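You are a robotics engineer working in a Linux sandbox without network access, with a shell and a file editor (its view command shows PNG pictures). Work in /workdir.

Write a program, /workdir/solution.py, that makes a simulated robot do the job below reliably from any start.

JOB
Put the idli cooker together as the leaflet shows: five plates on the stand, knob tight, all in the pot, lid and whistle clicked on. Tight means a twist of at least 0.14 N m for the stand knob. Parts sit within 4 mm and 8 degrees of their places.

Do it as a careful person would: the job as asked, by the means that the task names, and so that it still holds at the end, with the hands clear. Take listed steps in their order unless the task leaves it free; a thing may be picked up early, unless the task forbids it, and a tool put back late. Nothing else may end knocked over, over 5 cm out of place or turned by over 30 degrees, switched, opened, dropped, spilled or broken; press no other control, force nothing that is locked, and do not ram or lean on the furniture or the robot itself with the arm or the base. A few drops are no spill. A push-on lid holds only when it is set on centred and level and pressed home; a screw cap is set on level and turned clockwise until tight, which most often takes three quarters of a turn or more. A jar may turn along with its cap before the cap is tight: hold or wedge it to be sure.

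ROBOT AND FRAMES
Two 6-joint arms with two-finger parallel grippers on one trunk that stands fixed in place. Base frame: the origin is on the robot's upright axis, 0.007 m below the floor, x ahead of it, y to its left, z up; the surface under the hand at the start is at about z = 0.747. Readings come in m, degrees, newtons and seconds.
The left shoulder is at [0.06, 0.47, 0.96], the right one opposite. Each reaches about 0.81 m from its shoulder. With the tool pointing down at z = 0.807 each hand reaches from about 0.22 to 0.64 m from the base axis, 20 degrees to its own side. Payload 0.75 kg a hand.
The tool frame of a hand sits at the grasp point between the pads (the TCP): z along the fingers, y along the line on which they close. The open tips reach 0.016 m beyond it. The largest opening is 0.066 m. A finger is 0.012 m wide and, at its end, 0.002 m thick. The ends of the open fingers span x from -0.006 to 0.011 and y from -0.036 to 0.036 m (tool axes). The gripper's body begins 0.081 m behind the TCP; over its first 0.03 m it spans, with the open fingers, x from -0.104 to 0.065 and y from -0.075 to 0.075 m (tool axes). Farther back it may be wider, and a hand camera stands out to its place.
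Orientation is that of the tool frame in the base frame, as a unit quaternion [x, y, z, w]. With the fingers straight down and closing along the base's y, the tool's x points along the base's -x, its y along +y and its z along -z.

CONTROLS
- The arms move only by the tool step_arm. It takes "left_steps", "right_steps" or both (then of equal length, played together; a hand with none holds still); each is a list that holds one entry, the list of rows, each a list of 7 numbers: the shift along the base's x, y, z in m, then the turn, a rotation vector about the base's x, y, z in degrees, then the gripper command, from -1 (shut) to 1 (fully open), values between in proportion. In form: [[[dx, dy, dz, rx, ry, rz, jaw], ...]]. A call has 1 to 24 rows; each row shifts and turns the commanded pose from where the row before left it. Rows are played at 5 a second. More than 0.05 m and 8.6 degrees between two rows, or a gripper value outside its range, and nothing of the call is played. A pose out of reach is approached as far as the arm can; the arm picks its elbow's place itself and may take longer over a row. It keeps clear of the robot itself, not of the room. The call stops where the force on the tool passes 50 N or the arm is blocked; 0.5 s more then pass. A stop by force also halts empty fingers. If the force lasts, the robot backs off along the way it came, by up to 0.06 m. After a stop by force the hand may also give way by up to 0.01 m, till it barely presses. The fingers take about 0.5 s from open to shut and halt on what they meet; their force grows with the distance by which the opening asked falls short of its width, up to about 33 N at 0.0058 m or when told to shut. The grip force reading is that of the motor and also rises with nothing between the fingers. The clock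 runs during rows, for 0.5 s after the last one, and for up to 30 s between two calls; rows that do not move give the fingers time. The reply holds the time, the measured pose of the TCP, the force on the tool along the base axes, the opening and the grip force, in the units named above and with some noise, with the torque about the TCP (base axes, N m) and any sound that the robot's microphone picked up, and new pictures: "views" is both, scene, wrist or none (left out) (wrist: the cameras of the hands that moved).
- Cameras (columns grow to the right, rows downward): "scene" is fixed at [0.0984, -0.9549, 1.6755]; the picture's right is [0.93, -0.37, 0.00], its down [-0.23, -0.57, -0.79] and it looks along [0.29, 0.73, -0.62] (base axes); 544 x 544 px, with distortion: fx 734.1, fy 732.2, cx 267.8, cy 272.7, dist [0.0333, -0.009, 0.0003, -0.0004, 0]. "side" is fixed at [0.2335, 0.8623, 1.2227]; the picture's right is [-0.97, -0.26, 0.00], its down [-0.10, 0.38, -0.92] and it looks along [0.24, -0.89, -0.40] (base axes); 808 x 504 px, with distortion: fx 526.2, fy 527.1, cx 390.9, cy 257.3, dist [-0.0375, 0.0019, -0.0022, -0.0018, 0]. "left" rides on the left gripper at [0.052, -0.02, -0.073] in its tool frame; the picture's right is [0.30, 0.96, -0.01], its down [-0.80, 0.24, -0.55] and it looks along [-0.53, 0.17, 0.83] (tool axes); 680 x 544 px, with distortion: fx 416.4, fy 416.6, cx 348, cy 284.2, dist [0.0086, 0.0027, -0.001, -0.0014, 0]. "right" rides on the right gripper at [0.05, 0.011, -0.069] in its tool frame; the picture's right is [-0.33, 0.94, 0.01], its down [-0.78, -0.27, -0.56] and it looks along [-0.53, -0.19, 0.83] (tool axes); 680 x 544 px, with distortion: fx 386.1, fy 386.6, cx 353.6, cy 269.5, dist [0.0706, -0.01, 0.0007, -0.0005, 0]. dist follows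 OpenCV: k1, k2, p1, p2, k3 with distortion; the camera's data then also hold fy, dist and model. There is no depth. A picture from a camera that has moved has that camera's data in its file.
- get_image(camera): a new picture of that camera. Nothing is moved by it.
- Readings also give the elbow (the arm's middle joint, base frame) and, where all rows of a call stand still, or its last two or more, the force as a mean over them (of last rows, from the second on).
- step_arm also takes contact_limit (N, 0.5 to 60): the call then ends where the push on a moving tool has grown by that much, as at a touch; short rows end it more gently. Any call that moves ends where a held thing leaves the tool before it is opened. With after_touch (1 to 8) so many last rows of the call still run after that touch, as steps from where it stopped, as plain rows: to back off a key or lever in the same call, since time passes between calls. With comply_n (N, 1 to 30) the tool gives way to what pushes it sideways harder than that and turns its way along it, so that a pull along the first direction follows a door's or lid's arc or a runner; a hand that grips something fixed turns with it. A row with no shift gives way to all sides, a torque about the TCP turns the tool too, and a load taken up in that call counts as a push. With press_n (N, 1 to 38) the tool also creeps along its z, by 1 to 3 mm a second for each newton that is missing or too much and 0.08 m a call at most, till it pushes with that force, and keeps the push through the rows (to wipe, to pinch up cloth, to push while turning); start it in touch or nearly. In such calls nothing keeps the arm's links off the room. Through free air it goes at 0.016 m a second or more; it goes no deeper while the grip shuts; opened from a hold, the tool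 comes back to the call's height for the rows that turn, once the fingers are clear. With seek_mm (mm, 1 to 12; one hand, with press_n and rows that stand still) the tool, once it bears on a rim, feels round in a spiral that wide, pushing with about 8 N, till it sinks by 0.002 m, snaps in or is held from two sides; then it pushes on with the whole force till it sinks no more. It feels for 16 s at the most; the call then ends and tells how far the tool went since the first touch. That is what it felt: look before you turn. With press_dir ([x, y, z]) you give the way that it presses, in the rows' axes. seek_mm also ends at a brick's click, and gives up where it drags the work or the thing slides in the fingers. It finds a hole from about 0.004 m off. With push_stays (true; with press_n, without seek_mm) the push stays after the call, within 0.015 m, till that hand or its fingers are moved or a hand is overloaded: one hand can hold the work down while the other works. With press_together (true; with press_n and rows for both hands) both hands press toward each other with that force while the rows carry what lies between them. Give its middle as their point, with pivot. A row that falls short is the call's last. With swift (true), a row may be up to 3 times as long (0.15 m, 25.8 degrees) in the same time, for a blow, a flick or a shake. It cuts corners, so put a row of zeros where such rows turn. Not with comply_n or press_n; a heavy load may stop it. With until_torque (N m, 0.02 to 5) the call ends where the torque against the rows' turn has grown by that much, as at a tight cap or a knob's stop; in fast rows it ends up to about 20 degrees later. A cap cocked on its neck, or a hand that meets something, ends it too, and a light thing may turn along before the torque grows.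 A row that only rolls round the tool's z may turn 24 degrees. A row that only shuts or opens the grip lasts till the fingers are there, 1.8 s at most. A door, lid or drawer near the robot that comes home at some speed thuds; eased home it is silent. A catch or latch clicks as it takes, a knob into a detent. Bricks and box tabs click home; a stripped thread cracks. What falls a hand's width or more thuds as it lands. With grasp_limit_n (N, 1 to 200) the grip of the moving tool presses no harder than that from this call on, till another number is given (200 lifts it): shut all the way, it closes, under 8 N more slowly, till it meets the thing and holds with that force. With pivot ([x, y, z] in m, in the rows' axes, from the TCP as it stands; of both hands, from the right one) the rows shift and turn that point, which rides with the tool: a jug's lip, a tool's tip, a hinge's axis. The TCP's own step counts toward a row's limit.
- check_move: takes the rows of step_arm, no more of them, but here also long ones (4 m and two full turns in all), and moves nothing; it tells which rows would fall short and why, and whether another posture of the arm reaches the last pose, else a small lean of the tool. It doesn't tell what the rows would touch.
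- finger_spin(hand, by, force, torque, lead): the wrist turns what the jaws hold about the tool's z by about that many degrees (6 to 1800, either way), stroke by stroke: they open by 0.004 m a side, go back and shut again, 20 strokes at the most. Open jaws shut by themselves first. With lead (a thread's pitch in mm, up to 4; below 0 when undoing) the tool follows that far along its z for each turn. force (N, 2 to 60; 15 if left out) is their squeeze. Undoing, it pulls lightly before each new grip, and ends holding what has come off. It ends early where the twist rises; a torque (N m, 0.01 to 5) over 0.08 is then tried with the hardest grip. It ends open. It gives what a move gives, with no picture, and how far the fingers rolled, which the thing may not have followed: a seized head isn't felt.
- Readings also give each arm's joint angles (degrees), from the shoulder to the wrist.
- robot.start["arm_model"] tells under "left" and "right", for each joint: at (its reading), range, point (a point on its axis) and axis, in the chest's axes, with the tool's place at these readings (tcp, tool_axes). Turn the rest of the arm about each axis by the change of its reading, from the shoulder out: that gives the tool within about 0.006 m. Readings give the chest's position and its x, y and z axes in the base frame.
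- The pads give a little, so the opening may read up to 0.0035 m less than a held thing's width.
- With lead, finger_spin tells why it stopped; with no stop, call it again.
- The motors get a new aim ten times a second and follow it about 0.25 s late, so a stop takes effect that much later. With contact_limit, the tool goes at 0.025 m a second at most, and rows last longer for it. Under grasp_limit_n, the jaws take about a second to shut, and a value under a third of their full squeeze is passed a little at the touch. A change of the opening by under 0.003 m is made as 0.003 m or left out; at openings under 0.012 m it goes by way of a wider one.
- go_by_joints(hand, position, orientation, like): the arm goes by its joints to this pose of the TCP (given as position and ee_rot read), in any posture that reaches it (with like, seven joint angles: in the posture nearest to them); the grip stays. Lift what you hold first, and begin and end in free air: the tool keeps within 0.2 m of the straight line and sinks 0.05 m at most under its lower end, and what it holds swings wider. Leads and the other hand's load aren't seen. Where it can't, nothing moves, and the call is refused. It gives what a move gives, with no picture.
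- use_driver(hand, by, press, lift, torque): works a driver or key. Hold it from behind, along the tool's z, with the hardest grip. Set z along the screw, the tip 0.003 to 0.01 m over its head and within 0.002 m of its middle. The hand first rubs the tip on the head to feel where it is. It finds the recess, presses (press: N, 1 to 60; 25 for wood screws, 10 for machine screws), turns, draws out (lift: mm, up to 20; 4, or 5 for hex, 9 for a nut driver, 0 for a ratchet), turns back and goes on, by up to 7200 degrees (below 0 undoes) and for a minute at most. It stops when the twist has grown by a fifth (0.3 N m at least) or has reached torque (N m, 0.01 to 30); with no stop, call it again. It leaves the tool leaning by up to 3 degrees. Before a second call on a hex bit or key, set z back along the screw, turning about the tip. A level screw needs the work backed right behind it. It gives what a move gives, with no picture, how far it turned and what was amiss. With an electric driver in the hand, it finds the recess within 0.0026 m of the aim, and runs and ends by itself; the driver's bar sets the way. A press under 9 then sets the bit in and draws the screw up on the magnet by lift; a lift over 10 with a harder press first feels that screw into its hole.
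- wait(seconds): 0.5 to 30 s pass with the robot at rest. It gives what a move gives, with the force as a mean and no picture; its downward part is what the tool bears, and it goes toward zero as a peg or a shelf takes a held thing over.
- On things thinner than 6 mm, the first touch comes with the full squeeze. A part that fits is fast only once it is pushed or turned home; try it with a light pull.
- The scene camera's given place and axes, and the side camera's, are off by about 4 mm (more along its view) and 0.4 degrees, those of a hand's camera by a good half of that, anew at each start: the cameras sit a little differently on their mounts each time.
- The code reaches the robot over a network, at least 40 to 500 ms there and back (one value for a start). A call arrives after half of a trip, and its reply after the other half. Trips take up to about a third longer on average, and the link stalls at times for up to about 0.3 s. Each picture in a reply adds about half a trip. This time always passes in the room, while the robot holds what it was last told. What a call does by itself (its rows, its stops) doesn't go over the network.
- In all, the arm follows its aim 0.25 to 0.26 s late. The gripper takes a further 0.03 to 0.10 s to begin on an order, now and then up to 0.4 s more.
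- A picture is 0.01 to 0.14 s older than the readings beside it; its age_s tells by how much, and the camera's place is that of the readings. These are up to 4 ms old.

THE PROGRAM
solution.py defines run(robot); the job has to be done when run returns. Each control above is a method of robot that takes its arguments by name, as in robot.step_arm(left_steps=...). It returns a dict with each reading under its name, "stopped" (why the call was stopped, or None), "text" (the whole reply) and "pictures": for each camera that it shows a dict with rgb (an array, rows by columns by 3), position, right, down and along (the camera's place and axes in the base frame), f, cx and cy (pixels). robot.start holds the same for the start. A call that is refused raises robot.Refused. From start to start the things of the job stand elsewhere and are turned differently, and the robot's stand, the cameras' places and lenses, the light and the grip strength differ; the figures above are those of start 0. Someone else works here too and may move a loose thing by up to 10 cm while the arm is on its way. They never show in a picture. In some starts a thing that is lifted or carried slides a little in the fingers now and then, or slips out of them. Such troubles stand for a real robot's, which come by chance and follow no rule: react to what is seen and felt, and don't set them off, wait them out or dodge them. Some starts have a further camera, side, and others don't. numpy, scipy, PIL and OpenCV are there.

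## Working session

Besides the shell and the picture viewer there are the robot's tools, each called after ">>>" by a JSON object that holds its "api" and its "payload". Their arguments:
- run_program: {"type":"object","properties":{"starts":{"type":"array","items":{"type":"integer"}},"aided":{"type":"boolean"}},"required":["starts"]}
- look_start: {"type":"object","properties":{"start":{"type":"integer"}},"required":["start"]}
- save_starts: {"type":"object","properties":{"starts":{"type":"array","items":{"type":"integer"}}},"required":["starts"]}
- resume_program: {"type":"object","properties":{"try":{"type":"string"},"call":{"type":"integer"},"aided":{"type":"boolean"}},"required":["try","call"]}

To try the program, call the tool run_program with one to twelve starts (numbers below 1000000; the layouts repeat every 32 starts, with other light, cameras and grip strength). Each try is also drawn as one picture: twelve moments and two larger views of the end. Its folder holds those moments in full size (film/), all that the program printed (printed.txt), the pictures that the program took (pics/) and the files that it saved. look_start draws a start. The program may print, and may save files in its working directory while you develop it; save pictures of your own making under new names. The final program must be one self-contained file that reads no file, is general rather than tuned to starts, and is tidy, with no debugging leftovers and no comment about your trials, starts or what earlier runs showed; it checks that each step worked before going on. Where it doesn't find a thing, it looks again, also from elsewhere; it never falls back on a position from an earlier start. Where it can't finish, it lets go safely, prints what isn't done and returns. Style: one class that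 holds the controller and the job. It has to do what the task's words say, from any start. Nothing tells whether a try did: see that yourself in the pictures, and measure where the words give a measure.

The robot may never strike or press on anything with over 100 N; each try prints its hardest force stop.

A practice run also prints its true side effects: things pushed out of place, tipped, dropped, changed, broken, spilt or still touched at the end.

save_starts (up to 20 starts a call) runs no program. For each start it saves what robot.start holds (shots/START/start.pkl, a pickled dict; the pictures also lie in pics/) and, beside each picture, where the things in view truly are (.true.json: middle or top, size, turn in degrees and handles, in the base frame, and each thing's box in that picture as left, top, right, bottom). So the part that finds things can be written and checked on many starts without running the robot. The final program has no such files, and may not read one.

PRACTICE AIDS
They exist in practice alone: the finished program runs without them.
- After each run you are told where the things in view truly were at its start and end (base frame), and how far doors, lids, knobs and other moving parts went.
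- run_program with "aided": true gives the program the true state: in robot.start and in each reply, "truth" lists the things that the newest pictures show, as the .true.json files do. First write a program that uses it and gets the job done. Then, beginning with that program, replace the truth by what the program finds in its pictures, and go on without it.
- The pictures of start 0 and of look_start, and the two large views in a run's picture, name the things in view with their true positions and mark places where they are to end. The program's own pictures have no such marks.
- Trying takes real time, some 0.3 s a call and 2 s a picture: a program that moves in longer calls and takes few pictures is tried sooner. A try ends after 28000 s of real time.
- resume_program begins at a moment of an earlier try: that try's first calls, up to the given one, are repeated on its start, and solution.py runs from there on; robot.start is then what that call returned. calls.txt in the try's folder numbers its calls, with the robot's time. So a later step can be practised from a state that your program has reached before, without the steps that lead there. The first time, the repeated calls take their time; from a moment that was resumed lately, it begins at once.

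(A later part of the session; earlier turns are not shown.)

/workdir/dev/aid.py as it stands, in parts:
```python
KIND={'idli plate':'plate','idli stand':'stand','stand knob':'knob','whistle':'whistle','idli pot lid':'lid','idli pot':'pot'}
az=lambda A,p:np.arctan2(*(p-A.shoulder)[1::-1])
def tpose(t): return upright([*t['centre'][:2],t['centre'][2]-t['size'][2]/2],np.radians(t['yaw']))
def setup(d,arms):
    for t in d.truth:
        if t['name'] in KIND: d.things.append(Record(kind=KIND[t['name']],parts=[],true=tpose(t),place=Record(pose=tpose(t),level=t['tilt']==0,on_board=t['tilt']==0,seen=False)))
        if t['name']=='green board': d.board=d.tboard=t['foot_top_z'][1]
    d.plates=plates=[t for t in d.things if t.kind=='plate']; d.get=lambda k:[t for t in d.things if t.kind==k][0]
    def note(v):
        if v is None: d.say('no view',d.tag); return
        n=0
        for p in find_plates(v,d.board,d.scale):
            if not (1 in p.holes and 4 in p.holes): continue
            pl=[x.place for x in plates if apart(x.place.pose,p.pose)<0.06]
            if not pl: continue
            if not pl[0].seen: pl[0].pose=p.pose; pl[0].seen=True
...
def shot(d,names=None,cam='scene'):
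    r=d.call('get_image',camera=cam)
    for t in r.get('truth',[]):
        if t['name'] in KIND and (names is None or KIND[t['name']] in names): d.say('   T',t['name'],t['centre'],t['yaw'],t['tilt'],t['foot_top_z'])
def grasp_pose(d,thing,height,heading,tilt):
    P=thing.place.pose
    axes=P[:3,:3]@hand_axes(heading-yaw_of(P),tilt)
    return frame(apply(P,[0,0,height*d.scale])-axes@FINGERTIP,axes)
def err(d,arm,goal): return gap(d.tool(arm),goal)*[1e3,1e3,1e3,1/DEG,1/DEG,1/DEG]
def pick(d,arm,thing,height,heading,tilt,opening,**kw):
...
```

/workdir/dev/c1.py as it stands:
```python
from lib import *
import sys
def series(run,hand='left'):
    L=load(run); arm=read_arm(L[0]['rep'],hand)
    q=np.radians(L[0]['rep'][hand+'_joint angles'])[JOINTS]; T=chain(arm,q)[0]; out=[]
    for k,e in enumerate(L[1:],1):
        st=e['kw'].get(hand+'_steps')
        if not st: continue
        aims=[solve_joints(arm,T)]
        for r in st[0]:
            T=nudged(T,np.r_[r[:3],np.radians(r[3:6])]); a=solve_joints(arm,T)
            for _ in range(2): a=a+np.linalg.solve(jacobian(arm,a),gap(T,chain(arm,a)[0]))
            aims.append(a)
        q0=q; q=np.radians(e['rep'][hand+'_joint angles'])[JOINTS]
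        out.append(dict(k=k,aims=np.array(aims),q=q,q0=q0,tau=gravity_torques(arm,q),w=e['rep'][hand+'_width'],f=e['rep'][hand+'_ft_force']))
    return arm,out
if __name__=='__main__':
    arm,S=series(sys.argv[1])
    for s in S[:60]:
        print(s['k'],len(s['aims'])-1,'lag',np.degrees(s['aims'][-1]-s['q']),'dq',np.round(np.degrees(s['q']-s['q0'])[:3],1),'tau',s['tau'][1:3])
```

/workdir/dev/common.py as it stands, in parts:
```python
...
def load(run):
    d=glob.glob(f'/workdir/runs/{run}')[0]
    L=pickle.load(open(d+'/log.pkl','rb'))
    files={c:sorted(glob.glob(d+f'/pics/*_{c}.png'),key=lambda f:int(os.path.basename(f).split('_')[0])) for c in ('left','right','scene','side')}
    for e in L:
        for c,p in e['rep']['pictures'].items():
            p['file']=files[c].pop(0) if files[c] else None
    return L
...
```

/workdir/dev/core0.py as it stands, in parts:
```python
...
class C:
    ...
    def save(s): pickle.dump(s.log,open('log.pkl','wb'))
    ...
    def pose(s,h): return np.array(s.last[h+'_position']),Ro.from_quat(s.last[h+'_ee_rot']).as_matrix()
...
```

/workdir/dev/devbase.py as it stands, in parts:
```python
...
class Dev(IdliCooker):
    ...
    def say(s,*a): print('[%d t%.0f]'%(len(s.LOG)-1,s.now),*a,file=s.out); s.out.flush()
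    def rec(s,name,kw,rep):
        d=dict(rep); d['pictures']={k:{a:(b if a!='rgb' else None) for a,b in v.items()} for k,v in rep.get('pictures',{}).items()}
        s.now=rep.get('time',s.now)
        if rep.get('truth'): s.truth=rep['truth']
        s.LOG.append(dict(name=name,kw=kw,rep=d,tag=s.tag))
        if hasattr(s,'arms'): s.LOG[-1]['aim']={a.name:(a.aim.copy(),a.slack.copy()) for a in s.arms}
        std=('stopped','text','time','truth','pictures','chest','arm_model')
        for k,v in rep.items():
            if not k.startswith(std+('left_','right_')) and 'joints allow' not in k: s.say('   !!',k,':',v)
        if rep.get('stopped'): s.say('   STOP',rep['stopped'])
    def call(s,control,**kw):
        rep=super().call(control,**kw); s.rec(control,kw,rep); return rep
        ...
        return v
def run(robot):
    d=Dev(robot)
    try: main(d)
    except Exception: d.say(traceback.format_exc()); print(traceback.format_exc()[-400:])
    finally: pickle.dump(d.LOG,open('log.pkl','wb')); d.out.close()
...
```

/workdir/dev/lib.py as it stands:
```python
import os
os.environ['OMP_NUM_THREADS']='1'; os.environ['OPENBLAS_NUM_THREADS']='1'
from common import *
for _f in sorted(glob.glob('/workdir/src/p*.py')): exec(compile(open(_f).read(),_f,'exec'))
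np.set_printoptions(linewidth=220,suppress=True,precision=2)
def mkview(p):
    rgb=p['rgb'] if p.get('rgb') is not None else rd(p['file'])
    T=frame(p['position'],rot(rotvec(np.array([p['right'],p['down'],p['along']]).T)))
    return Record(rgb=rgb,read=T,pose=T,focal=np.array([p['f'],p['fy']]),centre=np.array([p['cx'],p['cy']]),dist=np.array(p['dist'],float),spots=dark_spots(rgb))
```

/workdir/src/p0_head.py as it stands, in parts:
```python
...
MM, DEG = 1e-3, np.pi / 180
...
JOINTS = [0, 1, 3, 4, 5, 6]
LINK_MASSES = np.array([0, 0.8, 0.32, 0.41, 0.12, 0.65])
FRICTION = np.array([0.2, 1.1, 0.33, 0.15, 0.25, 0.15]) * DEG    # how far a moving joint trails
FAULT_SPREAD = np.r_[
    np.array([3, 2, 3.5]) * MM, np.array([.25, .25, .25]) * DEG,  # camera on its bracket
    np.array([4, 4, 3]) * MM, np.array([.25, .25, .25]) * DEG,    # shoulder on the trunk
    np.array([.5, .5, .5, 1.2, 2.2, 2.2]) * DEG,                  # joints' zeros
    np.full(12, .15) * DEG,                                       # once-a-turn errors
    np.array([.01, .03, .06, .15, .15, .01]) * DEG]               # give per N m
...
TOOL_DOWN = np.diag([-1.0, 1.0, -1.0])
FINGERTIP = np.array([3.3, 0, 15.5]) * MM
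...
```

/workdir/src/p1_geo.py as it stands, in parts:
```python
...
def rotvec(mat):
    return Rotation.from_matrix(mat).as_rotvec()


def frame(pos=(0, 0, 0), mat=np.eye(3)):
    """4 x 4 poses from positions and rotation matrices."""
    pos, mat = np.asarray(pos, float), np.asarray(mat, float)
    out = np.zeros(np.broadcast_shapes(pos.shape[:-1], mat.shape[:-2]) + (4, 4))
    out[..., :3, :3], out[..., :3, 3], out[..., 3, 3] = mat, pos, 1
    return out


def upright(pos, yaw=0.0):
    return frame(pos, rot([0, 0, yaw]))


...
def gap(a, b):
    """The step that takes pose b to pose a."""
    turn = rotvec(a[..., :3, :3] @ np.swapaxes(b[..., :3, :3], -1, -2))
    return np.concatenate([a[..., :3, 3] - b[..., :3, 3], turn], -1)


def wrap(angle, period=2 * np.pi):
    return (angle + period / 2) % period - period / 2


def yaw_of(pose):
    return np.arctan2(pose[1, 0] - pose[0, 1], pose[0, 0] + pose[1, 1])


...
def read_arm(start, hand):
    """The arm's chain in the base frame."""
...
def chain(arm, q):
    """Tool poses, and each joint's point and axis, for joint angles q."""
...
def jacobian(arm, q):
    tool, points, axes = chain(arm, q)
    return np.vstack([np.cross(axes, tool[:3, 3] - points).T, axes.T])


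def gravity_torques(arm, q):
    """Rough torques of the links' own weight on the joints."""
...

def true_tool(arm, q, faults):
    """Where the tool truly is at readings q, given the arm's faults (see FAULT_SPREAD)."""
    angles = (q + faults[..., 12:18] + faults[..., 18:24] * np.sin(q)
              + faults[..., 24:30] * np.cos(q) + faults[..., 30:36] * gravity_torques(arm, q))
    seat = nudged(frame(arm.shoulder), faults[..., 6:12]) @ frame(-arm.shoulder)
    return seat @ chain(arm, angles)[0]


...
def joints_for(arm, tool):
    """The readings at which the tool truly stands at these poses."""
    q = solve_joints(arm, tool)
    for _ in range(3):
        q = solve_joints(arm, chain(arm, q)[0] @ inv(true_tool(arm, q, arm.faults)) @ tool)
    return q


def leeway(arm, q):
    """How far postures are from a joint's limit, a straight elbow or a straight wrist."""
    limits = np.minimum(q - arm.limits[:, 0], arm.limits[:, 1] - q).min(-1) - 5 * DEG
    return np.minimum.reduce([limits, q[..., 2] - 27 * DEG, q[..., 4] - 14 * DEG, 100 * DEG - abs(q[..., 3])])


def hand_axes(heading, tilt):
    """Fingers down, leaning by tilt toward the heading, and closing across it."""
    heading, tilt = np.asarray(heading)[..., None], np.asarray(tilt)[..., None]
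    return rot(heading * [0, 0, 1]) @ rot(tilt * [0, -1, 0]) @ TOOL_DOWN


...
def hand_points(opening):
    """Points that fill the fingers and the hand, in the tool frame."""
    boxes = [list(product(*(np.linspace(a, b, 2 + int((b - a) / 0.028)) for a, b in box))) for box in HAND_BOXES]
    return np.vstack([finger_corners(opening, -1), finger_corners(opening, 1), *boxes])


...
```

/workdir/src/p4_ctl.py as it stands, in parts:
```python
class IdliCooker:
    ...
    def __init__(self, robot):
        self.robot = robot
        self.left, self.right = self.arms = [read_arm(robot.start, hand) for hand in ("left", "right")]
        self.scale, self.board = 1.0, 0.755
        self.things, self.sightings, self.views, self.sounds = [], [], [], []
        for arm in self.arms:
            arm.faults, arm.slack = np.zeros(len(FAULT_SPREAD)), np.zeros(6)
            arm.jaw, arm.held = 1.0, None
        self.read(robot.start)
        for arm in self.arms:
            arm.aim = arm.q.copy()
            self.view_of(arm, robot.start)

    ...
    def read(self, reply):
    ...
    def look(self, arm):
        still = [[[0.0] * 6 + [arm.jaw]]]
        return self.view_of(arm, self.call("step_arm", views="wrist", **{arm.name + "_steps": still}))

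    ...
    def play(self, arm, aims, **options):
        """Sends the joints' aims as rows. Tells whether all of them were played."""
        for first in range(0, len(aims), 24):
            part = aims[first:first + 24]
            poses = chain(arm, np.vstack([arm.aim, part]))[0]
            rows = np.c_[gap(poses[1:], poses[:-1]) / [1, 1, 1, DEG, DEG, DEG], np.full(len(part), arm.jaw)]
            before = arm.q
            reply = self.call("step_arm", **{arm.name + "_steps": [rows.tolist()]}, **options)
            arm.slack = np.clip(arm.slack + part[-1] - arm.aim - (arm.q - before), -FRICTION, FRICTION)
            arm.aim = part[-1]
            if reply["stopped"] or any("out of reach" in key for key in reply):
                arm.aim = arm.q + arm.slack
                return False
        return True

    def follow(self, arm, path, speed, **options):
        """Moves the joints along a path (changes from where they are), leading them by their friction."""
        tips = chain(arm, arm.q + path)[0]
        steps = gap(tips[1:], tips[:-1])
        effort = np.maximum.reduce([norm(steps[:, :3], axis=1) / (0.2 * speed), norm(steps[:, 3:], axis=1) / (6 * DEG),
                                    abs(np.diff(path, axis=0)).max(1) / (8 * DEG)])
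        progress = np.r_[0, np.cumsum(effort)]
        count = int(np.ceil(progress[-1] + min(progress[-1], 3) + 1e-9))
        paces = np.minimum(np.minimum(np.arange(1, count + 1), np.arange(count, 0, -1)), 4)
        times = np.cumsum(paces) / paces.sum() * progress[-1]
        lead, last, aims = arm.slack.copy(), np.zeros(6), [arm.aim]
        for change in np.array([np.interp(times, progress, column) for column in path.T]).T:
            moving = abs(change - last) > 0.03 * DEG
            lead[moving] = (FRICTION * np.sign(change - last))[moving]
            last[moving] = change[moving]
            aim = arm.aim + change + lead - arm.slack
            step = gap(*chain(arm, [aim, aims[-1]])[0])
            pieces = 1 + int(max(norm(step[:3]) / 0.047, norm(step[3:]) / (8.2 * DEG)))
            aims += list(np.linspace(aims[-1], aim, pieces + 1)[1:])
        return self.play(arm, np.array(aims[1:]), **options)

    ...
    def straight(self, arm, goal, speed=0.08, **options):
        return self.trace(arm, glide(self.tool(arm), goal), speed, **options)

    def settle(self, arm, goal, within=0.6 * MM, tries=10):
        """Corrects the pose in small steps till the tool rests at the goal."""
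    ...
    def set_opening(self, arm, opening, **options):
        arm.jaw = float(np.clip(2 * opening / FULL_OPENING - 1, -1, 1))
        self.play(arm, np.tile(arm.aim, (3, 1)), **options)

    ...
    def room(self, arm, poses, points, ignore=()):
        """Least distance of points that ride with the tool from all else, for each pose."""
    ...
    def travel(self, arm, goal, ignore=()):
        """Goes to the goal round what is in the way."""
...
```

```bash
cd /workdir/dev && cat > c3.py <<'E'
from c1 import *
from scipy.optimize import least_squares
sets=[('009_start5','left')]+[('008_start%d'%s,h) for s in (1,2,5,9,12,20,27,31) for h in ('left','right')]
A=[];b=[];D=[];meta=[]
for n,(run,hand) in enumerate(sets):
    L=load(run); arm,S=series(run,hand); S=[s for s in S if s['k']<140]
    for s in S[::5]:
        r=L[s['k']]['rep']; D.append(gap(frame(r[hand+'_position'],Rotation.from_quat(r[hand+'_ee_rot']).as_matrix()),chain(arm,s['q'])[0]))
    sg=np.zeros(6)
    for s in S:
        for d in np.diff(s['aims'],axis=0):
            sg=np.clip(sg+d/FRICTION,-1,1)
        if len(s['aims'])>5:
            q,lag,tau=s['q'],s['aims'][-1]-s['q'],s['tau']
            J=inv(jacobian(arm,q)); R=chain(arm,q)[0][:3,:3]
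            a=np.zeros((6,6*len(sets)+12)); a[:,12+6*n:18+6*n]=np.c_[J[:,:3]*MM/DEG,J[:,3:]@R]; a[:,:6]=np.diag(sg); a[:,6:10]=np.diag(tau)[:,1:5]
            a[1,10]=sg[1]*(tau[1]-6); a[2,11]=sg[2]*(tau[2]-3)
            A.append(a); b.append(lag/DEG); meta.append((run,hand,s['k']))
A=np.vstack(A); b=np.hstack(b)
r=least_squares(lambda x:A@x-b,np.zeros(A.shape[1]),jac=lambda x:A,loss='cauchy',f_scale=0.15)
res=(A@r.x-b).reshape(-1,6)
print('reading-chain',np.std(D,0)*[1e3,1e3,1e3,57,57,57])
print('fr',r.x[:6],'sag',r.x[6:10],'load fr',r.x[10:12]); print('rms',res.std(0),'med',np.median(abs(res),0))
for n,(run,hand) in enumerate(sets):
    L=load(run); arm=read_arm(L[0]['rep'],hand); q=np.radians(L[0]['rep'][hand+'_joint angles'])[JOINTS]
    o=r.x[12+6*n:18+6*n]; T=chain(arm,q)[0]; J=inv(jacobian(arm,q))
    lag0=-(J[:,:3]*MM/DEG@o[:3]+J[:,3:]@T[:3,:3]@o[3:]); sag=np.r_[0,r.x[6:10],0]*gravity_torques(arm,q)
    print(run,hand,o,'rot from down',T[:3,:3].T@rotvec(T[:3,:3]@TOOL_DOWN.T)/DEG,'slack0',lag0-sag)
E
python3 c3.py
```

```text
reading-chain [0.26 0.26 0.32 0.06 0.07 0.06]
fr [0.14 1.09 0.44 0.09 0.25 0.15] sag [-0.2  -0.1  -0.45 -0.03] load fr [0.1  0.03]
rms [0.12 0.28 0.28 0.17 0.22 0.23] med [0.07 0.1  0.15 0.1  0.14 0.12]
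009_start5 left [ 0.39 -0.18 -7.64 -0.56  1.21 -0.07] rot from down [-0.48  0.72 -0.04] slack0 [ 0.01  0.04  0.45 -0.02 -0.3  -0.06]
008_start1 left [ 0.17 -0.13 -7.67 -0.97  0.52 -0.12] rot from down [-0.52  0.25 -0.05] slack0 [-0.01  0.51 -0.28  0.04  0.16 -0.12]
008_start1 right [ 0.63  0.91 -8.37  0.94  0.71  0.07] rot from down [0.46 0.33 0.05] slack0 [-0.03  0.2   0.09  0.04  0.06 -0.1 ]
008_start2 left [ 1.14 -0.56 -8.9  -1.1   0.62  0.02] rot from down [-0.78  0.41  0.06] slack0 [ 0.09  0.32 -0.05  0.01  0.05  0.11]
008_start2 right [ 0.59  0.62 -6.8   0.96  0.76  0.14] rot from down [0.55 0.54 0.02] slack0 [-0.01  0.26  0.08  0.04 -0.14 -0.14]
008_start5 left [ 0.36 -0.12 -8.23 -0.56  0.94 -0.13] rot from down [-0.48  0.72 -0.04] slack0 [-0.04  0.21  0.11  0.1   0.11 -0.18]
008_start5 right [ -0.11  -0.16 -11.15   1.19   0.92   0.08] rot from down [ 0.67  0.56 -0.06] slack0 [ 0.02  0.31  0.01 -0.04 -0.05 -0.06]
008_start9 left [  0.3   -1.4  -11.2   -1.1    0.84  -0.02] rot from down [-0.73  0.49  0.05] slack0 [-0.05  0.02  0.52 -0.03 -0.13 -0.08]
008_start9 right [ 1.94  0.47 -4.61  0.67  0.6   0.15] rot from down [ 0.25  0.43 -0.01] slack0 [ 0.2   0.19  0.26 -0.02 -0.11  0.06]
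008_start12 left [  1.31  -1.08 -10.36  -1.26   0.53   0.01] rot from down [-0.79  0.39  0.09] slack0 [ 0.01  0.1   0.23  0.15 -0.02  0.04]
008_start12 right [-0.8  -0.39 -8.05  0.76  1.07 -0.  ] rot from down [ 0.55  0.67 -0.13] slack0 [ 0.    0.34  0.03 -0.06 -0.13  0.  ]
008_start20 left [ 0.11 -1.52 -8.86 -0.97  0.87  0.06] rot from down [-0.57  0.53  0.06] slack0 [-0.08  0.12  0.29 -0.08 -0.1  -0.03]
008_start20 right [ 0.88  1.74 -8.69  1.    0.53 -0.13] rot from down [ 0.74  0.49 -0.07] slack0 [-0.03  0.2   0.15  0.04  0.1   0.1 ]
008_start27 left [ 0.8  -0.98 -6.55 -0.34  0.91 -0.02] rot from down [-0.3   0.7  -0.03] slack0 [-0.08  0.22  0.14 -0.02  0.06 -0.11]
008_start27 right [ 1.11  0.78 -9.51  1.22  0.62 -0.04] rot from down [ 0.7   0.34 -0.03] slack0 [ 0.05  0.18  0.25  0.06 -0.13  0.1 ]
008_start31 left [ -0.17  -1.15 -13.02  -1.21   0.84  -0.03] rot from down [-0.83  0.51  0.05] slack0 [-0.07  0.21  0.32 -0.03 -0.05 -0.11]
008_start31 right [ 1.2   0.65 -6.3   0.74  0.8  -0.11] rot from down [0.51 0.43 0.05] slack0 [-0.01  0.12  0.09  0.08 -0.01  0.11]
```

```bash
cd /workdir && python3 - <<'E'
import re
s=open('src/p0_head.py').read()
s=s.replace("""FRICTION = np.array([0.2, 1.1, 0.33, 0.15, 0.25, 0.15]) * DEG    # how far a moving joint trails
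""","""FRICTION = np.array([0.17, 0.5, 0.31, 0.12, 0.25, 0.15]) * DEG    # how far a moving joint trails
LOAD_FRICTION = np.array([0, 0.1, 0.03, 0, 0, 0]) * DEG           # and how much more for each N m
SAG = np.array([0, 0.2, 0.1, 0.45, 0, 0]) * DEG                   # how far it sinks for each N m
""")
open('src/p0_head.py','w').write(s)
s=open('src/p1_geo.py').read()
s=s.replace('''def true_tool(''','''def sag(arm, q):
    return SAG * gravity_torques(arm, q)


def friction(arm, q):
    return FRICTION + LOAD_FRICTION * abs(gravity_torques(arm, q))


def true_tool(''',1)
open('src/p1_geo.py','w').write(s)
s=open('src/p4_ctl.py').read()
s=s.replace("arm.aim = arm.q.copy()","arm.aim = arm.q - sag(arm, arm.q) + arm.slack")
s=s.replace("arm.faults, arm.slack = np.zeros(len(FAULT_SPREAD)), np.zeros(6)","arm.faults, arm.slack = np.zeros(len(FAULT_SPREAD)), np.array([0, 0.2, 0.15, 0, 0, 0]) * DEG")
s=s.replace("""            before = arm.q
""","""            before = arm.aim - arm.q + sag(arm, arm.q)
""")
s=s.replace("""            arm.slack = np.clip(arm.slack + part[-1] - arm.aim - (arm.q - before), -FRICTION, FRICTION)
            arm.aim = part[-1]
""","""            arm.aim, limit = part[-1], friction(arm, arm.q)
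            arm.slack = np.clip(arm.slack + arm.aim - arm.q + sag(arm, arm.q) - before, -limit, limit)
""")
s=s.replace("arm.aim = arm.q + arm.slack\n","arm.aim = arm.q - sag(arm, arm.q) + arm.slack\n")
s=s.replace("lead[moving] = (FRICTION * np.sign(change - last))[moving]","lead[moving] = (friction(arm, arm.q + change) * np.sign(change - last))[moving]")
s=s.replace("aim = arm.aim + change + lead - arm.slack\n","aim = arm.aim + change + lead - arm.slack + sag(arm, arm.q) - sag(arm, arm.q + change)\n")
open('src/p4_ctl.py','w').write(s)
s=open('dev/devbase.py').read()
s=s.replace("def run(robot):\n    d=Dev(robot)\n","""    def save(s,name):
        st={k:v for k,v in s.__dict__.items() if k not in ('robot','LOG','out','views') and not callable(v)}
        pickle.dump(st,open('cp_%s_%d.pkl'%(name,len(s.LOG)-1),'wb'))
def run(robot):
    if 'STATE' in globals():
        import base64,zlib
        d=Dev.__new__(Dev); d.__dict__.update(pickle.loads(zlib.decompress(base64.b64decode(STATE))))
        d.robot=robot; d.LOG=[]; d.views=[]; d.out=open('out.txt','w'); d.resumed=True; d.rec('start',{},robot.start)
        np.set_printoptions(precision=1,suppress=True,linewidth=200)
    else: d=Dev(robot); d.resumed=False
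""")
s=s.replace("'chest','arm_model')","'chest','arm_model','taken')")
open('dev/devbase.py','w').write(s)
s=open('dev/aid.py').read()
s=s.replace("; d.get=lambda k:[t for t in d.things if t.kind==k][0]","")
s+="Dev.get=lambda d,k:[t for t in d.things if t.kind==k][0]\n"
open('dev/aid.py','w').write(s)
E
cat > dev/mk.sh <<'E'
#!/bin/bash
cd /workdir/dev
cat /workdir/src/p*.py /workdir/dev/devbase.py "$@" > /workdir/solution.py
if [ -n "$CP" ]; then python3 -c "
import base64,zlib,glob
f=glob.glob('/workdir/runs/$CP')[0]; import sys; print(f,file=sys.stderr)
print('STATE=%r'%base64.b64encode(zlib.compress(open(f,'rb').read())))" >> /workdir/solution.py; fi
python3 -m py_compile /workdir/solution.py
E
cd dev; cat > e6.py <<'E'
def F(d,a): r=d.LOG[-1]['rep']; return r[a.name+'_ft_force'],r[a.name+'_torque']
def main(d):
    setup(d,1); L=d.left; S=d.get('stand'); d.tag='job'
    for n,p in enumerate(d.plates):
        pos=p.place.pose[:3,3]
        heading=az(L,pos)+wrap(yaw_of(p.place.pose)-az(L,pos),120*DEG)
        pick(d,L,p,18*MM,heading,0,0.036)
        H=az(L,S.place.pose[:3,3])
        yaw=yaw_of(p.place.pose)+H-heading
        at=lambda z:upright(S.place.pose[:3,3]+[0,0,z*MM*d.scale],yaw)@inv(L.grip)
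        d.say('travel',d.travel(L,at(145)),err(d,L,at(145)))
        d.say('settle',d.settle(L,at(136),1*MM),err(d,L,at(136)))
        end=max(13+20*n,24)
        for z in [122,105,end]:
            d.straight(L,at(z),0.03); d.say('z',z,err(d,L,at(z)),*F(d,L))
        d.set_opening(L,0.036); L.held=None; p.place=Record(pose=at(end)@L.grip)
        d.straight(L,at(150))
    shot(d,['stand'])
    S.place.pose=d.X@tpose([t for t in d.truth if t['name']=='idli stand'][0])
    K=d.get('knob')
    FINGERTIP[0]=0
    pick(d,L,K,7*MM,az(L,K.place.pose[:3,3]),0,0.045)
    d.look(L)
    at=lambda z:frame(S.place.pose[:3,3]+[0,0,z*MM*d.scale+L.grip[2,3]],hand_axes(H,0.))
    d.say('travel',d.travel(L,at(145)),err(d,L,at(145)))
    d.say('settle',d.settle(L,at(136)),err(d,L,at(136)))
    d.look(L)
    d.save('knob')
    for z in (133,130,127,124,121):
        d.straight(L,at(z),0.02); d.say('z',z,err(d,L,at(z)),*F(d,L))
        if err(d,L,at(z))[2]>4: break
    shot(d,['knob','stand']); d.look(L)
    for i in range(2):
        r=d.call('finger_spin',hand='left',by=360,lead=1.5); d.say(r['text'].replace('\n',' | ')[-900:]); d.say(err(d,L,at(121)))
        shot(d,['knob','stand']); d.look(L)
E
./mk.sh aid.py e6.py
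```

```text
(no output)
```

>>> {"api": "run_program", "payload": {"starts": [5], "aided": true}}

```text
start 5: the program ran to its end; ended at 307 s after 155 calls; force stops 2, the hardest at 50 N; side effects: the hand isn't clear of idli plate5; picture: runs/010_start5/film.png
truly, at the start (base frame, m): idli pot middle [0.55, -0.039, 0.832], turned -90.0 degrees; idli stand middle [0.378, 0.148, 0.823], turned 61.0 degrees; idli plate middle [0.329, 0.276, 0.771], turned 59.0 degrees; idli plate middle [0.289, 0.438, 0.771], turned -29.0 degrees; idli plate middle [0.504, 0.323, 0.771], turned -143.0 degrees; idli plate middle [0.51, 0.509, 0.771], turned -86.0 degrees; idli plate middle [0.552, 0.141, 0.771], turned 109.0 degrees; stand knob middle [0.295, 0.125, 0.767], turned -158.0 degrees; idli pot lid middle [0.387, -0.057, 0.781], turned 84.0 degrees; whistle middle [0.344, 0.075, 0.767], turned 150.0 degrees; green board middle [0.434, 0.187, 0.75], turned -83.0 degrees; idli cooker leaflet middle [0.758, 0.267, 0.877], turned -90.0 degrees; yellow sweet box right front ear middle [0.562, -0.263, 0.746], turned to -0.0 degrees (shut 90.0, open 0.0); mango sweet middle [0.714, -0.09, 0.79], turned 96.0 degrees; mango sweet middle [0.712, -0.026, 0.79], turned 99.0 degrees; yellow sweet box inner wall middle [0.67, -0.202, 0.746], turned to 0.0 degrees (shut 90.0, open 0.0)
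truly, at the end (base frame, m): idli pot middle [0.55, -0.039, 0.832], turned -90.0 degrees; idli stand middle [0.411, 0.154, 0.823], turned 57.0 degrees; idli plate middle [0.411, 0.154, 0.842], turned 39.0 degrees; idli plate middle [0.411, 0.154, 0.802], turned -78.0 degrees; idli plate middle [0.411, 0.153, 0.822], turned 161.0 degrees; idli plate middle [0.411, 0.153, 0.782], turned 161.0 degrees; idli plate middle [0.411, 0.154, 0.863], turned 52.0 degrees; stand knob middle [0.374, 0.149, 0.868], turned 62.0 degrees; idli pot lid middle [0.387, -0.057, 0.781], turned 84.0 degrees; whistle middle [0.344, 0.075, 0.767], turned 150.0 degrees; green board middle [0.434, 0.187, 0.75], turned -83.0 degrees; mango sweet middle [0.712, -0.026, 0.79], turned 99.0 degrees; idli cooker leaflet middle [0.758, 0.267, 0.877], turned -90.0 degrees; yellow sweet box right back ear middle [0.585, -0.462, 0.746], turned to 0.0 degrees (shut 90.0, open 0.0); yellow sweet box right side middle [0.574, -0.364, 0.746], turned to 0.0 degrees (shut 90.0, open 0.0); yellow sweet box right lid wing middle [0.606, -0.558, 0.746], turned to 0.0 degrees (shut 90.0, open 0.0)
truly, parts that move: yellow sweet box right front ear turns from 90 (shut) to 0 (open) degrees: -0 at the start, -0 to -0 on the way, -0 at the end; yellow sweet box inner wall turns from 90 (shut) to 0 (open) degrees: 0 at the start, 0 to 0 on the way, 0 at the end; yellow sweet box right back ear turns from 90 (shut) to 0 (open) degrees: 0 at the start, 0 to 0 on the way, 0 at the end; yellow sweet box right side turns from 90 (shut) to 0 (open) degrees: 0 at the start, 0 to 0 on the way, 0 at the end; yellow sweet box right lid wing turns from 90 (shut) to 0 (open) degrees: 0 at the start, 0 to 0 on the way, 0 at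 the end
```

```bash
cd /workdir && cat runs/010*/out.txt | tail -n 52
```

```text
[128 t254]    !! stops so far : 1, the hardest at 50 N
[129 t256]    !! stops so far : 1, the hardest at 50 N
[130 t257]    !! stops so far : 2, the hardest at 50 N
[130 t257]    STOP stopped in row 4 (left hand): the force on the tool passed its limit at 50 N (the readings are from after the stop); the commanded pose is now the measured one
[131 t259]    !! stops so far : 2, the hardest at 50 N
[132 t261]    !! stops so far : 2, the hardest at 50 N
[133 t262]    !! stops so far : 2, the hardest at 50 N
[134 t263]    !! stops so far : 2, the hardest at 50 N
[134 t263] settle False [ 1.7  0.4  0.3  0.1 -0.4 -0. ]
[135 t265]    !! stops so far : 2, the hardest at 50 N
[135 t265] width 25.2 [ 2.  -0.1  0.4  0.1 -0.4  0.2]
[136 t267]    !! stops so far : 2, the hardest at 50 N
[136 t267] lifted [ -6.    9.  -22.5   2.4   2.7   1.4]
[137 t268]    !! stops so far : 2, the hardest at 50 N
[138 t271]    !! stops so far : 2, the hardest at 50 N
[138 t271] travel True [-0.  -0.  -3.1  0.3  0.9 -0. ]
[139 t272]    !! stops so far : 2, the hardest at 50 N
[140 t273]    !! stops so far : 2, the hardest at 50 N
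[141 t274]    !! stops so far : 2, the hardest at 50 N
[141 t274] settle True [ 0.2  0.1 -0.1  0.1 -0.3  0.1]
[142 t275]    !! stops so far : 2, the hardest at 50 N
[143 t276]    !! stops so far : 2, the hardest at 50 N
[143 t276] z 133 [-0.7  0.8 -1.5  0.2  0.   0.3] [3.0, -2.4, 6.8] [0.26, 0.22, -0.03]
[144 t277]    !! stops so far : 2, the hardest at 50 N
[144 t277] z 130 [-0.5  0.  -1.2  0.2 -0.1  0.2] [0.7, -2.8, 5.5] [0.32, 0.22, -0.05]
[145 t278]    !! stops so far : 2, the hardest at 50 N
[145 t278] z 127 [-0.3  0.1 -0.9  0.2  0.1 -0.3] [2.2, -2.6, 6.4] [0.31, 0.17, 0.0]
[146 t279]    !! stops so far : 2, the hardest at 50 N
[146 t279] z 124 [-0.2  0.4 -0.8  0.1  0.1 -0.2] [2.7, -3.3, 6.4] [0.31, 0.19, -0.07]
[147 t280]    !! stops so far : 2, the hardest at 50 N
[147 t280] z 121 [-0.3  0.6 -1.  -0.1  0.1  0.1] [2.5, -2.5, 6.5] [0.31, 0.22, -0.08]
[148 t280]    T idli stand [0.411, 0.154, 0.823] 57.0 0 [0.756, 0.889]
[148 t280]    T stand knob [0.377, 0.148, 0.889] -147.0 1 [0.877, 0.9]
[149 t281]    !! stops so far : 2, the hardest at 50 N
[150 t302]    !! stops so far : 2, the hardest at 50 N
[150 t302]    !! fingers rolled : 150.0
[150 t302]    !! strokes : 2
[150 t302]    STOP the grip shut on nothing
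[150 t302]  [0.3771, 0.1531, 0.8986] | left_ee_rot: [0.999, -0.03, -0.025, -0.002] | left_ft_force: [-0.6, 0.7, 0.2] | left_mean force: [-0.38, 0.2, -0.49] | left_torque: [-0.07, -0.17, -0.01] | left_width: 0.0 | left_gripper_force: 25.4 | left_joint angles: [44.2, 24.2, 0.0, 87.6, 1.9, 70.4, -140.0] | left_elbow: [0.1868, 0.3459, 1.2088] | right_position: [0.3411, -0.4596, 1.0597] | right_ee_rot: [0.001, 1.0, 0.001, 0.002] | right_ft_force: [0.1, 0.9, 0.7] | right_mean force: [0.65, 0.85, 1.41] | right_torque: [-0.08, 0.29, -0.01] | right_width: 0.0659 | right_gripper_force: 0.0 | right_joint angles: [2.0, -14.9, 0.0, 106.0, 0.1, 88.8, 2.1] | right_elbow: [0.0411, -0.4712, 1.2652] | chest position: [-0.0001, -0.0001, 0.96] | chest axes: [[1.0, 0.0, 0.0], [0.0, 1.0, 0.0], [0.0, 0.0, 1.0]] | stops so far: 2, the hardest at 50 N | fingers rolled: 150.0 | strokes: 2 | stopped: the grip shut on nothing
[150 t302] [  -1.2    1.7   -4.8   -0.3    0.6 -137.9]
[151 t302]    T idli stand [0.411, 0.154, 0.823] 57.0 0 [0.756, 0.889]
[151 t302]    T stand knob [0.374, 0.149, 0.868] 62.0 5 [0.856, 0.881]
[152 t304]    !! stops so far : 2, the hardest at 50 N
[153 t306]    !! stops so far : 2, the hardest at 50 N
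[153 t306]    !! fingers rolled : 0.0
[153 t306]    !! strokes : 0
[153 t306]    STOP the jaws are shut, and hold nothing
[153 t306]  0.1531, 0.8986] | left_ee_rot: [0.999, -0.03, -0.025, -0.002] | left_ft_force: [-0.7, 0.4, 0.4] | left_mean force: [-0.39, 0.14, -0.68] | left_torque: [-0.09, -0.23, -0.01] | left_width: 0.0 | left_gripper_force: 26.0 | left_joint angles: [44.2, 24.2, 0.0, 87.6, 1.9, 70.4, -140.0] | left_elbow: [0.1868, 0.3459, 1.2088] | right_position: [0.3411, -0.4596, 1.0597] | right_ee_rot: [0.001, 1.0, 0.001, 0.002] | right_ft_force: [0.7, 0.9, 2.4] | right_mean force: [0.94, 0.68, 1.48] | right_torque: [-0.09, 0.29, 0.02] | right_width: 0.0659 | right_gripper_force: 0.0 | right_joint angles: [2.0, -14.9, 0.0, 106.0, 0.1, 88.8, 2.1] | right_elbow: [0.0411, -0.4712, 1.2652] | chest position: [-0.0001, -0.0001, 0.96] | chest axes: [[1.0, 0.0, 0.0], [0.0, 1.0, 0.0], [0.0, 0.0, 1.0]] | stops so far: 2, the hardest at 50 N | fingers rolled: 0.0 | strokes: 0 | stopped: the jaws are shut, and hold nothing
[153 t306] [  -1.2    1.7   -4.8   -0.3    0.6 -137.9]
[154 t306]    T idli stand [0.411, 0.154, 0.823] 57.0 0 [0.756, 0.889]
[154 t306]    T stand knob [0.374, 0.149, 0.868] 62.0 5 [0.856, 0.881]
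[155 t307]    !! stops so far : 2, the hardest at 50 N
```

```bash
cd /workdir && grep -v "stops so far" runs/010*/out.txt | head -n 58 | cut -c1-150 | grep -v "width\|settle True"; sed -i "s/'arm_model','taken')/'arm_model','taken','stops so far')/" dev/devbase.py; ls runs/010*/film
```

```text
[27 t68] align 0.45881835508149255 [7.4 4.6] 0.558049041188613 scale 1.0040
[29 t74] travel True [-0.8 -0.6  0.5  0.2 -0.4 -0.1]
[31 t77] down [-1.8  0.7  0.9 -0.2 -0.  -0.2]
[38 t85] lifted [-0.6  0.4 -1.3 -0.1  0.4 -0.1]
[40 t93] travel True [ 1.4 -0.6  0.3  0.1  0.1  0.2]
[42 t96] z 122 [-1.1 -0.5 -3.   0.3  0.4 -0.4] [3.0, -2.9, 5.8] [0.34, 0.17, 0.0]
[43 t97] z 105 [-0.4  0.7 -2.  -0.   0.3 -0. ] [2.3, -2.4, 5.8] [0.17, 0.33, -0.01]
[44 t101] z 24 [-1.   0.1 -1.1  0.4  0.1  0. ] [4.0, -2.7, 5.9] [0.2, 0.33, -0.02]
[48 t112] travel True [-1.2 -1.3 -0.3 -0.1 -0.1 -0.4]
[51 t115] down [-1.1 -0.9  2.5 -0.  -0.3 -0. ]
[55 t121] lifted [ 0.3  0.2  0.1 -0.2  0.1  0.1]
[57 t127] travel True [ 2.2  1.7 -0.3  0.1  0.3 -0.1]
[60 t131] z 122 [ 0.6  0.1 -2.8  0.2  0.3 -0. ] [2.4, -3.7, 6.2] [0.33, 0.17, -0.03]
[61 t132] z 105 [-0.6 -0.1 -2.4  0.3  0.1 -0.1] [3.7, -2.2, 5.5] [0.15, 0.33, -0.05]
[62 t136] z 33 [-1.1  1.1 -2.4  0.3  0.4  0.1] [4.3, -3.3, 4.6] [0.29, 0.18, -0.03]
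[66 t146] travel True [ 1.1 -2.2  1.5  0.   0.  -0.1]
[68 t149] down [-1.3  0.4  0.2 -0.   0.1  0. ]
[73 t155] lifted [ 1.7 -1.1 -0.3 -0.1 -0.3  0.1]
[74 t160] travel True [ 1.  -0.4 -0.  -0.1 -0.4 -0.3]
[81 t167] z 122 [ 0.6 -0.5 -0.   0.   0.2 -0. ] [3.2, -2.8, 5.3] [0.31, 0.21, 0.0]
[82 t169] z 105 [-0.6  0.3 -2.3 -0.1  0.  -0. ] [3.9, -2.9, 6.3] [0.33, 0.21, -0.02]
[83 t172] z 53 [-0.9 -0.3 -2.6  0.3  0.  -0.1] [2.8, -2.5, 5.1] [0.26, 0.27, 0.03]
[87 t182] travel True [ 0.2 -0.5  0.6 -0.1 -0.  -0.1]
[89 t184] down [-0.3  0.1  1.9  0.1 -0.2  0.3]
[95 t192] lifted [-2.3  1.4 -0.9  0.5  0.6 -0.2]
[96 t196] travel True [-1.2  1.1 -0.8  0.3  0.5 -0.3]
[98 t199] z 122 [-1.   0.4 -1.8  0.   0.2  0.1] [0.7, 0.1, 4.7] [0.18, 0.32, 0.01]
[99 t200] z 105 [-0.4  0.6 -0.5  0.2  0.   0. ] [2.7, -2.8, 6.4] [0.18, 0.32, 0.05]
[100 t203] z 73 [-0.2  0.  -0.4  0.3  0.1  0. ] [3.3, -1.8, 5.1] [0.19, 0.3, 0.04]
[104 t213] travel True [ 0.8 -1.9  2.1 -0.2 -0.1  0. ]
[109 t219] down [-0.1  0.1  0.9 -0.1  0.1  0.1]
[111 t223] lifted [ 1.2 -0.7  1.8 -0.1 -0.1  0.1]
[112 t228] travel True [-5.3  3.5  0.  -0.5 -0.3 -0.1]
[115 t232] z 122 [ 0.3 -0.7 -0.7 -0.4 -0.2  0.1] [2.9, -3.3, 6.1] [0.27, 0.24, 0.03]
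[116 t234] z 105 [ 0.9  0.1 -1.9 -0.   0.  -0. ] [1.4, -2.4, 5.0] [0.27, 0.2, 0.0]
[117 t235] z 93 [ 0.2 -1.  -1.6  0.1 -0.  -0.1] [4.1, -2.3, 6.1] [0.15, 0.32, -0.03]
[120 t239]    T idli stand [0.378, 0.147, 0.823] 61.0 0 [0.756, 0.889]
[122 t245] travel True [-2.5 -1.5 -0.8 -0.   0.2 -0.1]
[124 t248] down [ 4.6 -7.1 21.  -1.9 -1.6  0.3]
[126 t251]    STOP stopped in row 5 (left hand): the force on the tool passed its limit at 50 N (the readings are from after the stop); the commanded 
[130 t257]    STOP stopped in row 4 (left hand): the force on the tool passed its limit at 50 N (the readings are from after the stop); the commanded 
[134 t263] settle False [ 1.7  0.4  0.3  0.1 -0.4 -0. ]
00_0s.png
01_23s.png
02_45s.png
03_63s.png
04_85s.png
05_104s.png
06_136s.png
07_163s.png
08_203s.png
09_239s.png
10_303s.png
11_307s.png
```

View /workdir/runs/010_start5/film.png

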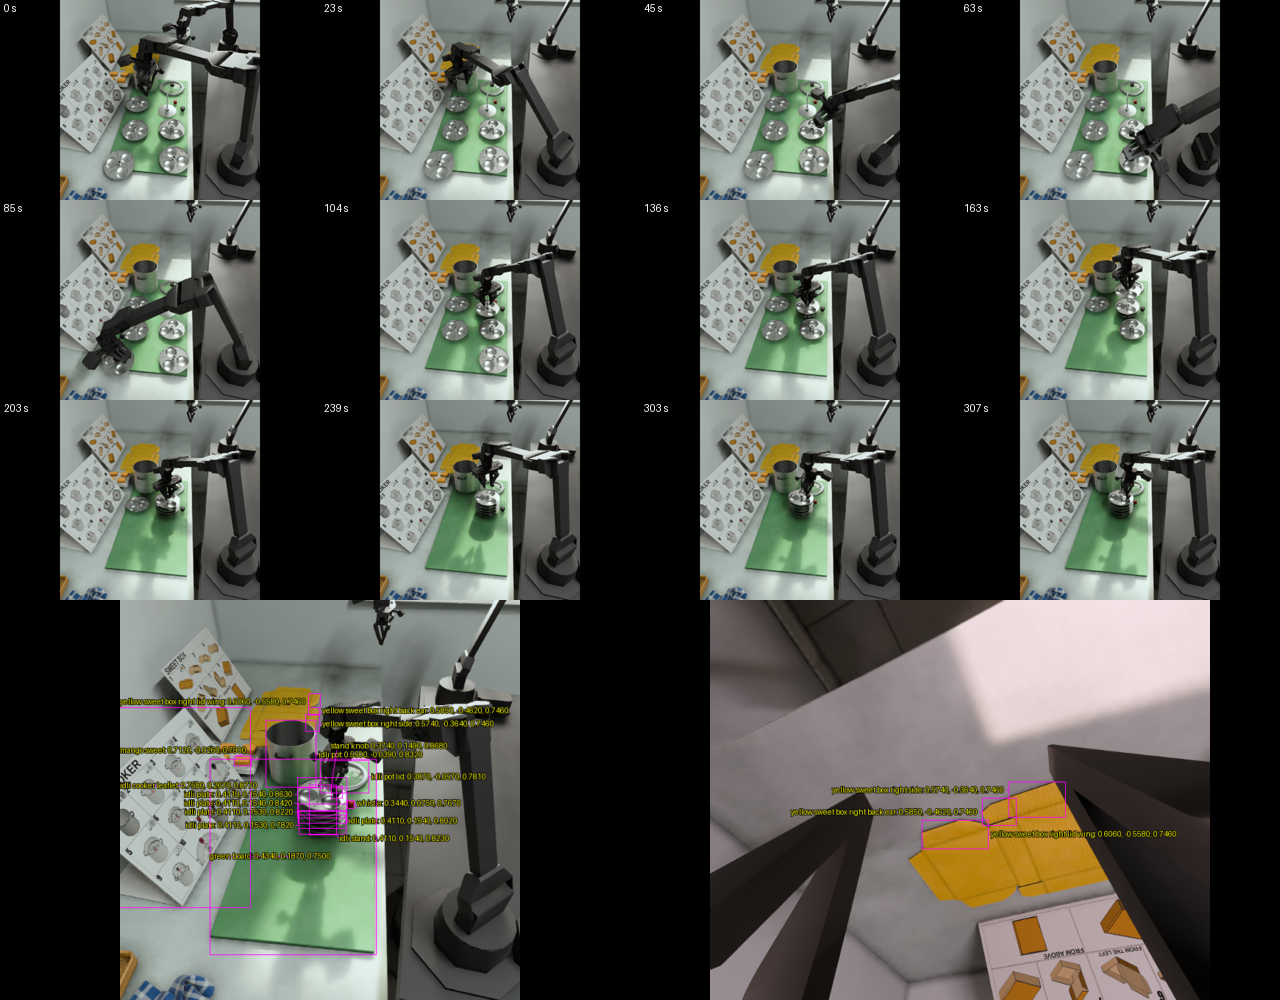

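```bash
cd /workdir/dev && cat >> aid.py <<'E'
def F(d,a): r=d.LOG[-1]['rep']; return r[a.name+'_ft_force'],r[a.name+'_torque']
def best_heading(d,arm,thing,height,tilt,opening):
    h0=az(arm,thing.place.pose[:3,3]); c=[]
    for h in np.arange(-165,166,15)*DEG:
        G=grasp_pose(d,thing,height,h0+h,tilt)
        if leeway(arm,joints_for(arm,G))>0: c.append((min(d.room(arm,G,hand_points(opening),[thing]),0.02)-0.002*abs(h),h0+h))
    d.say('heading',max(c)); return max(c)[1]
def retruth(d,t):
    n=[k for k,v in KIND.items() if v==t.kind][0]
    t.place.pose=d.X@tpose([u for u in d.truth if u['name']==n][0])
E
sed -i 's/pick(d,L,K,7\*MM,az(L,K.place.pose\[:3,3\]),0,0.045)/pick(d,L,K,7*MM,best_heading(d,L,K,7*MM,0,0.045),0,0.045)/; s/d.say(r\[.text.\].replace.*-900:\]); //; s/setup(d,1);/setup(d,2); d.park(d.right);/' e6.py && ./mk.sh aid.py e6.py
```

```text
(no output)
```

>>> {"api": "run_program", "payload": {"starts": [28], "aided": true}}

```text
start 28: the program ran to its end; ended at 417 s after 162 calls; force stops 0; side effects: idli knob is still touched; picture: runs/011_start28/film.png
truly, at the start (base frame, m): idli pot middle [0.536, -0.021, 0.833], turned -81.0 degrees; idli stand middle [0.406, 0.177, 0.824], turned 164.0 degrees; idli plate middle [0.326, 0.306, 0.773], turned -34.0 degrees; idli plate middle [0.275, 0.524, 0.77], turned -25.0 degrees; idli plate middle [0.505, 0.304, 0.773], turned 55.0 degrees; idli plate middle [0.492, 0.456, 0.773], turned -104.0 degrees; idli plate middle [0.55, 0.159, 0.773], turned -24.0 degrees; stand knob middle [0.281, 0.103, 0.769], turned -156.0 degrees; idli pot lid middle [0.364, -0.057, 0.783], turned 79.0 degrees; whistle middle [0.314, 0.032, 0.769], turned -119.0 degrees; green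 board middle [0.436, 0.196, 0.752], turned -84.0 degrees; yellow sweet box right front ear middle [0.558, -0.255, 0.748], turned to -0.0 degrees (shut 90.0, open 0.0); mango sweet middle [0.711, -0.02, 0.792], turned 98.0 degrees; mango sweet middle [0.712, -0.084, 0.792], turned -85.0 degrees; yellow sweet box inner wall middle [0.667, -0.195, 0.748], turned to 0.0 degrees (shut 90.0, open 0.0)
truly, at the end (base frame, m): idli pot middle [0.536, -0.021, 0.833], turned -81.0 degrees; idli stand middle [0.409, 0.174, 0.824], turned 165.0 degrees; idli plate middle [0.409, 0.175, 0.823], turned -69.0 degrees; idli plate middle [0.409, 0.175, 0.784], turned -66.0 degrees; idli plate middle [0.409, 0.175, 0.843], turned 48.0 degrees; idli plate middle [0.409, 0.175, 0.804], turned 170.0 degrees; idli plate middle [0.409, 0.175, 0.863], turned -69.0 degrees; stand knob middle [0.409, 0.175, 0.894], turned 2.0 degrees; idli pot lid middle [0.364, -0.057, 0.783], turned 79.0 degrees; whistle middle [0.314, 0.032, 0.769], turned -119.0 degrees; green board middle [0.436, 0.196, 0.752], turned -84.0 degrees; mango sweet middle [0.711, -0.02, 0.792], turned 98.0 degrees; idli cooker leaflet middle [0.776, 0.268, 0.879], turned -82.0 degrees; yellow sweet box right back ear middle [0.579, -0.455, 0.748], turned to 0.0 degrees (shut 90.0, open 0.0); yellow sweet box right side middle [0.569, -0.357, 0.748], turned to 0.0 degrees (shut 90.0, open 0.0); mango sweet middle [0.712, -0.084, 0.792], turned -85.0 degrees
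truly, parts that move: yellow sweet box right front ear turns from 90 (shut) to 0 (open) degrees: -0 at the start, -0 to -0 on the way, -0 at the end; yellow sweet box inner wall turns from 90 (shut) to 0 (open) degrees: 0 at the start, 0 to 0 on the way, 0 at the end; yellow sweet box right back ear turns from 90 (shut) to 0 (open) degrees: 0 at the start, 0 to 0 on the way, 0 at the end; yellow sweet box right side turns from 90 (shut) to 0 (open) degrees: 0 at the start, 0 to 0 on the way, 0 at the end; yellow sweet box right lid wing turns from 90 (shut) to 0 (open) degrees: 0 at the start, 0 to 0 on the way, 0 at the end
```

```bash
cd /workdir && cat runs/011*/out.txt | tail -n 32 | cut -c1-200; ls runs/011*/
```

```text
[124 t260] travel True [ 2.8 -3.   2.9 -0.1 -0.1  0.2]
[128 t265] settle True [-0.7 -0.1 -0.9  0.2  0.2 -0.3]
[129 t266] z 122 [ 0.4 -0.9  0.3 -0.  -0.2  0. ] [2.9, -2.8, 4.6] [0.16, 0.27, -0.02]
[130 t268] z 105 [-0.1 -0.7 -0.1 -0.  -0.2  0.1] [2.8, -1.9, 5.4] [0.15, 0.28, -0.03]
[131 t270] z 93 [ 0.4 -0.4  0.2 -0.3  0.  -0. ] [2.0, -2.0, 3.9] [0.3, 0.2, 0.01]
[134 t274]    T idli stand [0.407, 0.176, 0.824] 165.0 0 [0.758, 0.89]
[134 t274] heading (np.float64(0.01490908539200933), np.float64(-1.8078632735084577))
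[136 t280] travel True [ 0.6 -0.1  2.6  0.  -0.2 -0.4]
[138 t283] down [-0.6  0.9  2.   0.4  0.2  0.1]
[139 t284] settle True [-0.1 -0.2 -0.4  0.2  0.1  0.1]
[140 t285] width 25.0 [ 0.4 -0.5 -0.5 -0.  -0.   0. ]
[141 t287] lifted [ 0.1  0.2 -0.6  0.1  0.1 -0.1]
[143 t294] travel True [ 1.3  0.1  0.  -0.2 -0.4  0.4]
[148 t298] settle True [ 0.1  0.5 -0.5 -0.   0.1 -0. ]
[150 t301] z 133 [ 0.5  0.1 -0.7 -0.1 -0.  -0. ] [3.7, -2.7, 6.5] [0.17, 0.26, -0.02]
[151 t302] z 130 [ 1.  -0.3  1.4 -0.2 -0.2  0. ] [4.9, -4.2, 13.0] [0.19, 0.35, -0.02]
[152 t303] z 127 [ 0.8 -0.2  0.  -0.  -0.1  0.2] [0.3, 1.3, 9.2] [-0.33, 0.06, -0.01]
[153 t304] z 124 [ 1.  -0.4  2.9 -0.2 -0.2  0. ] [8.1, -4.8, 18.5] [0.1, 0.53, 0.1]
[154 t306] z 121 [ 1.2 -0.6  5.9 -0.6 -0.7  0.2] [3.2, -1.6, 20.2] [-0.01, 0.23, 0.0]
[155 t306]    T idli stand [0.408, 0.176, 0.824] 164.0 0 [0.758, 0.89]
[155 t306]    T stand knob [0.408, 0.176, 0.895] -93.0 0 [0.884, 0.906]
[157 t367]    !! fingers rolled : 155.0
[157 t367]    !! strokes : 4
[157 t367] [   2.1   -2.5   -2.9   -0.4    2.6 -140.7]
[158 t367]    T idli stand [0.408, 0.174, 0.824] 164.0 0 [0.758, 0.89]
[158 t367]    T stand knob [0.408, 0.174, 0.895] 114.0 0 [0.884, 0.906]
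[160 t416]    !! fingers rolled : 112.0
[160 t416]    !! strokes : 4
[160 t416]    STOP the arm has no room for the strokes
[160 t416] [   2.1   -1.7   -0.1   -0.6    3.3 -150.6]
[161 t416]    T idli stand [0.409, 0.174, 0.824] 165.0 0 [0.758, 0.89]
[161 t416]    T stand knob [0.409, 0.174, 0.894] 2.0 0 [0.883, 0.906]
calls.txt
cp_knob_149.pkl
film
film.png
log.pkl
out.txt
pics
printed.txt
solution.py
```

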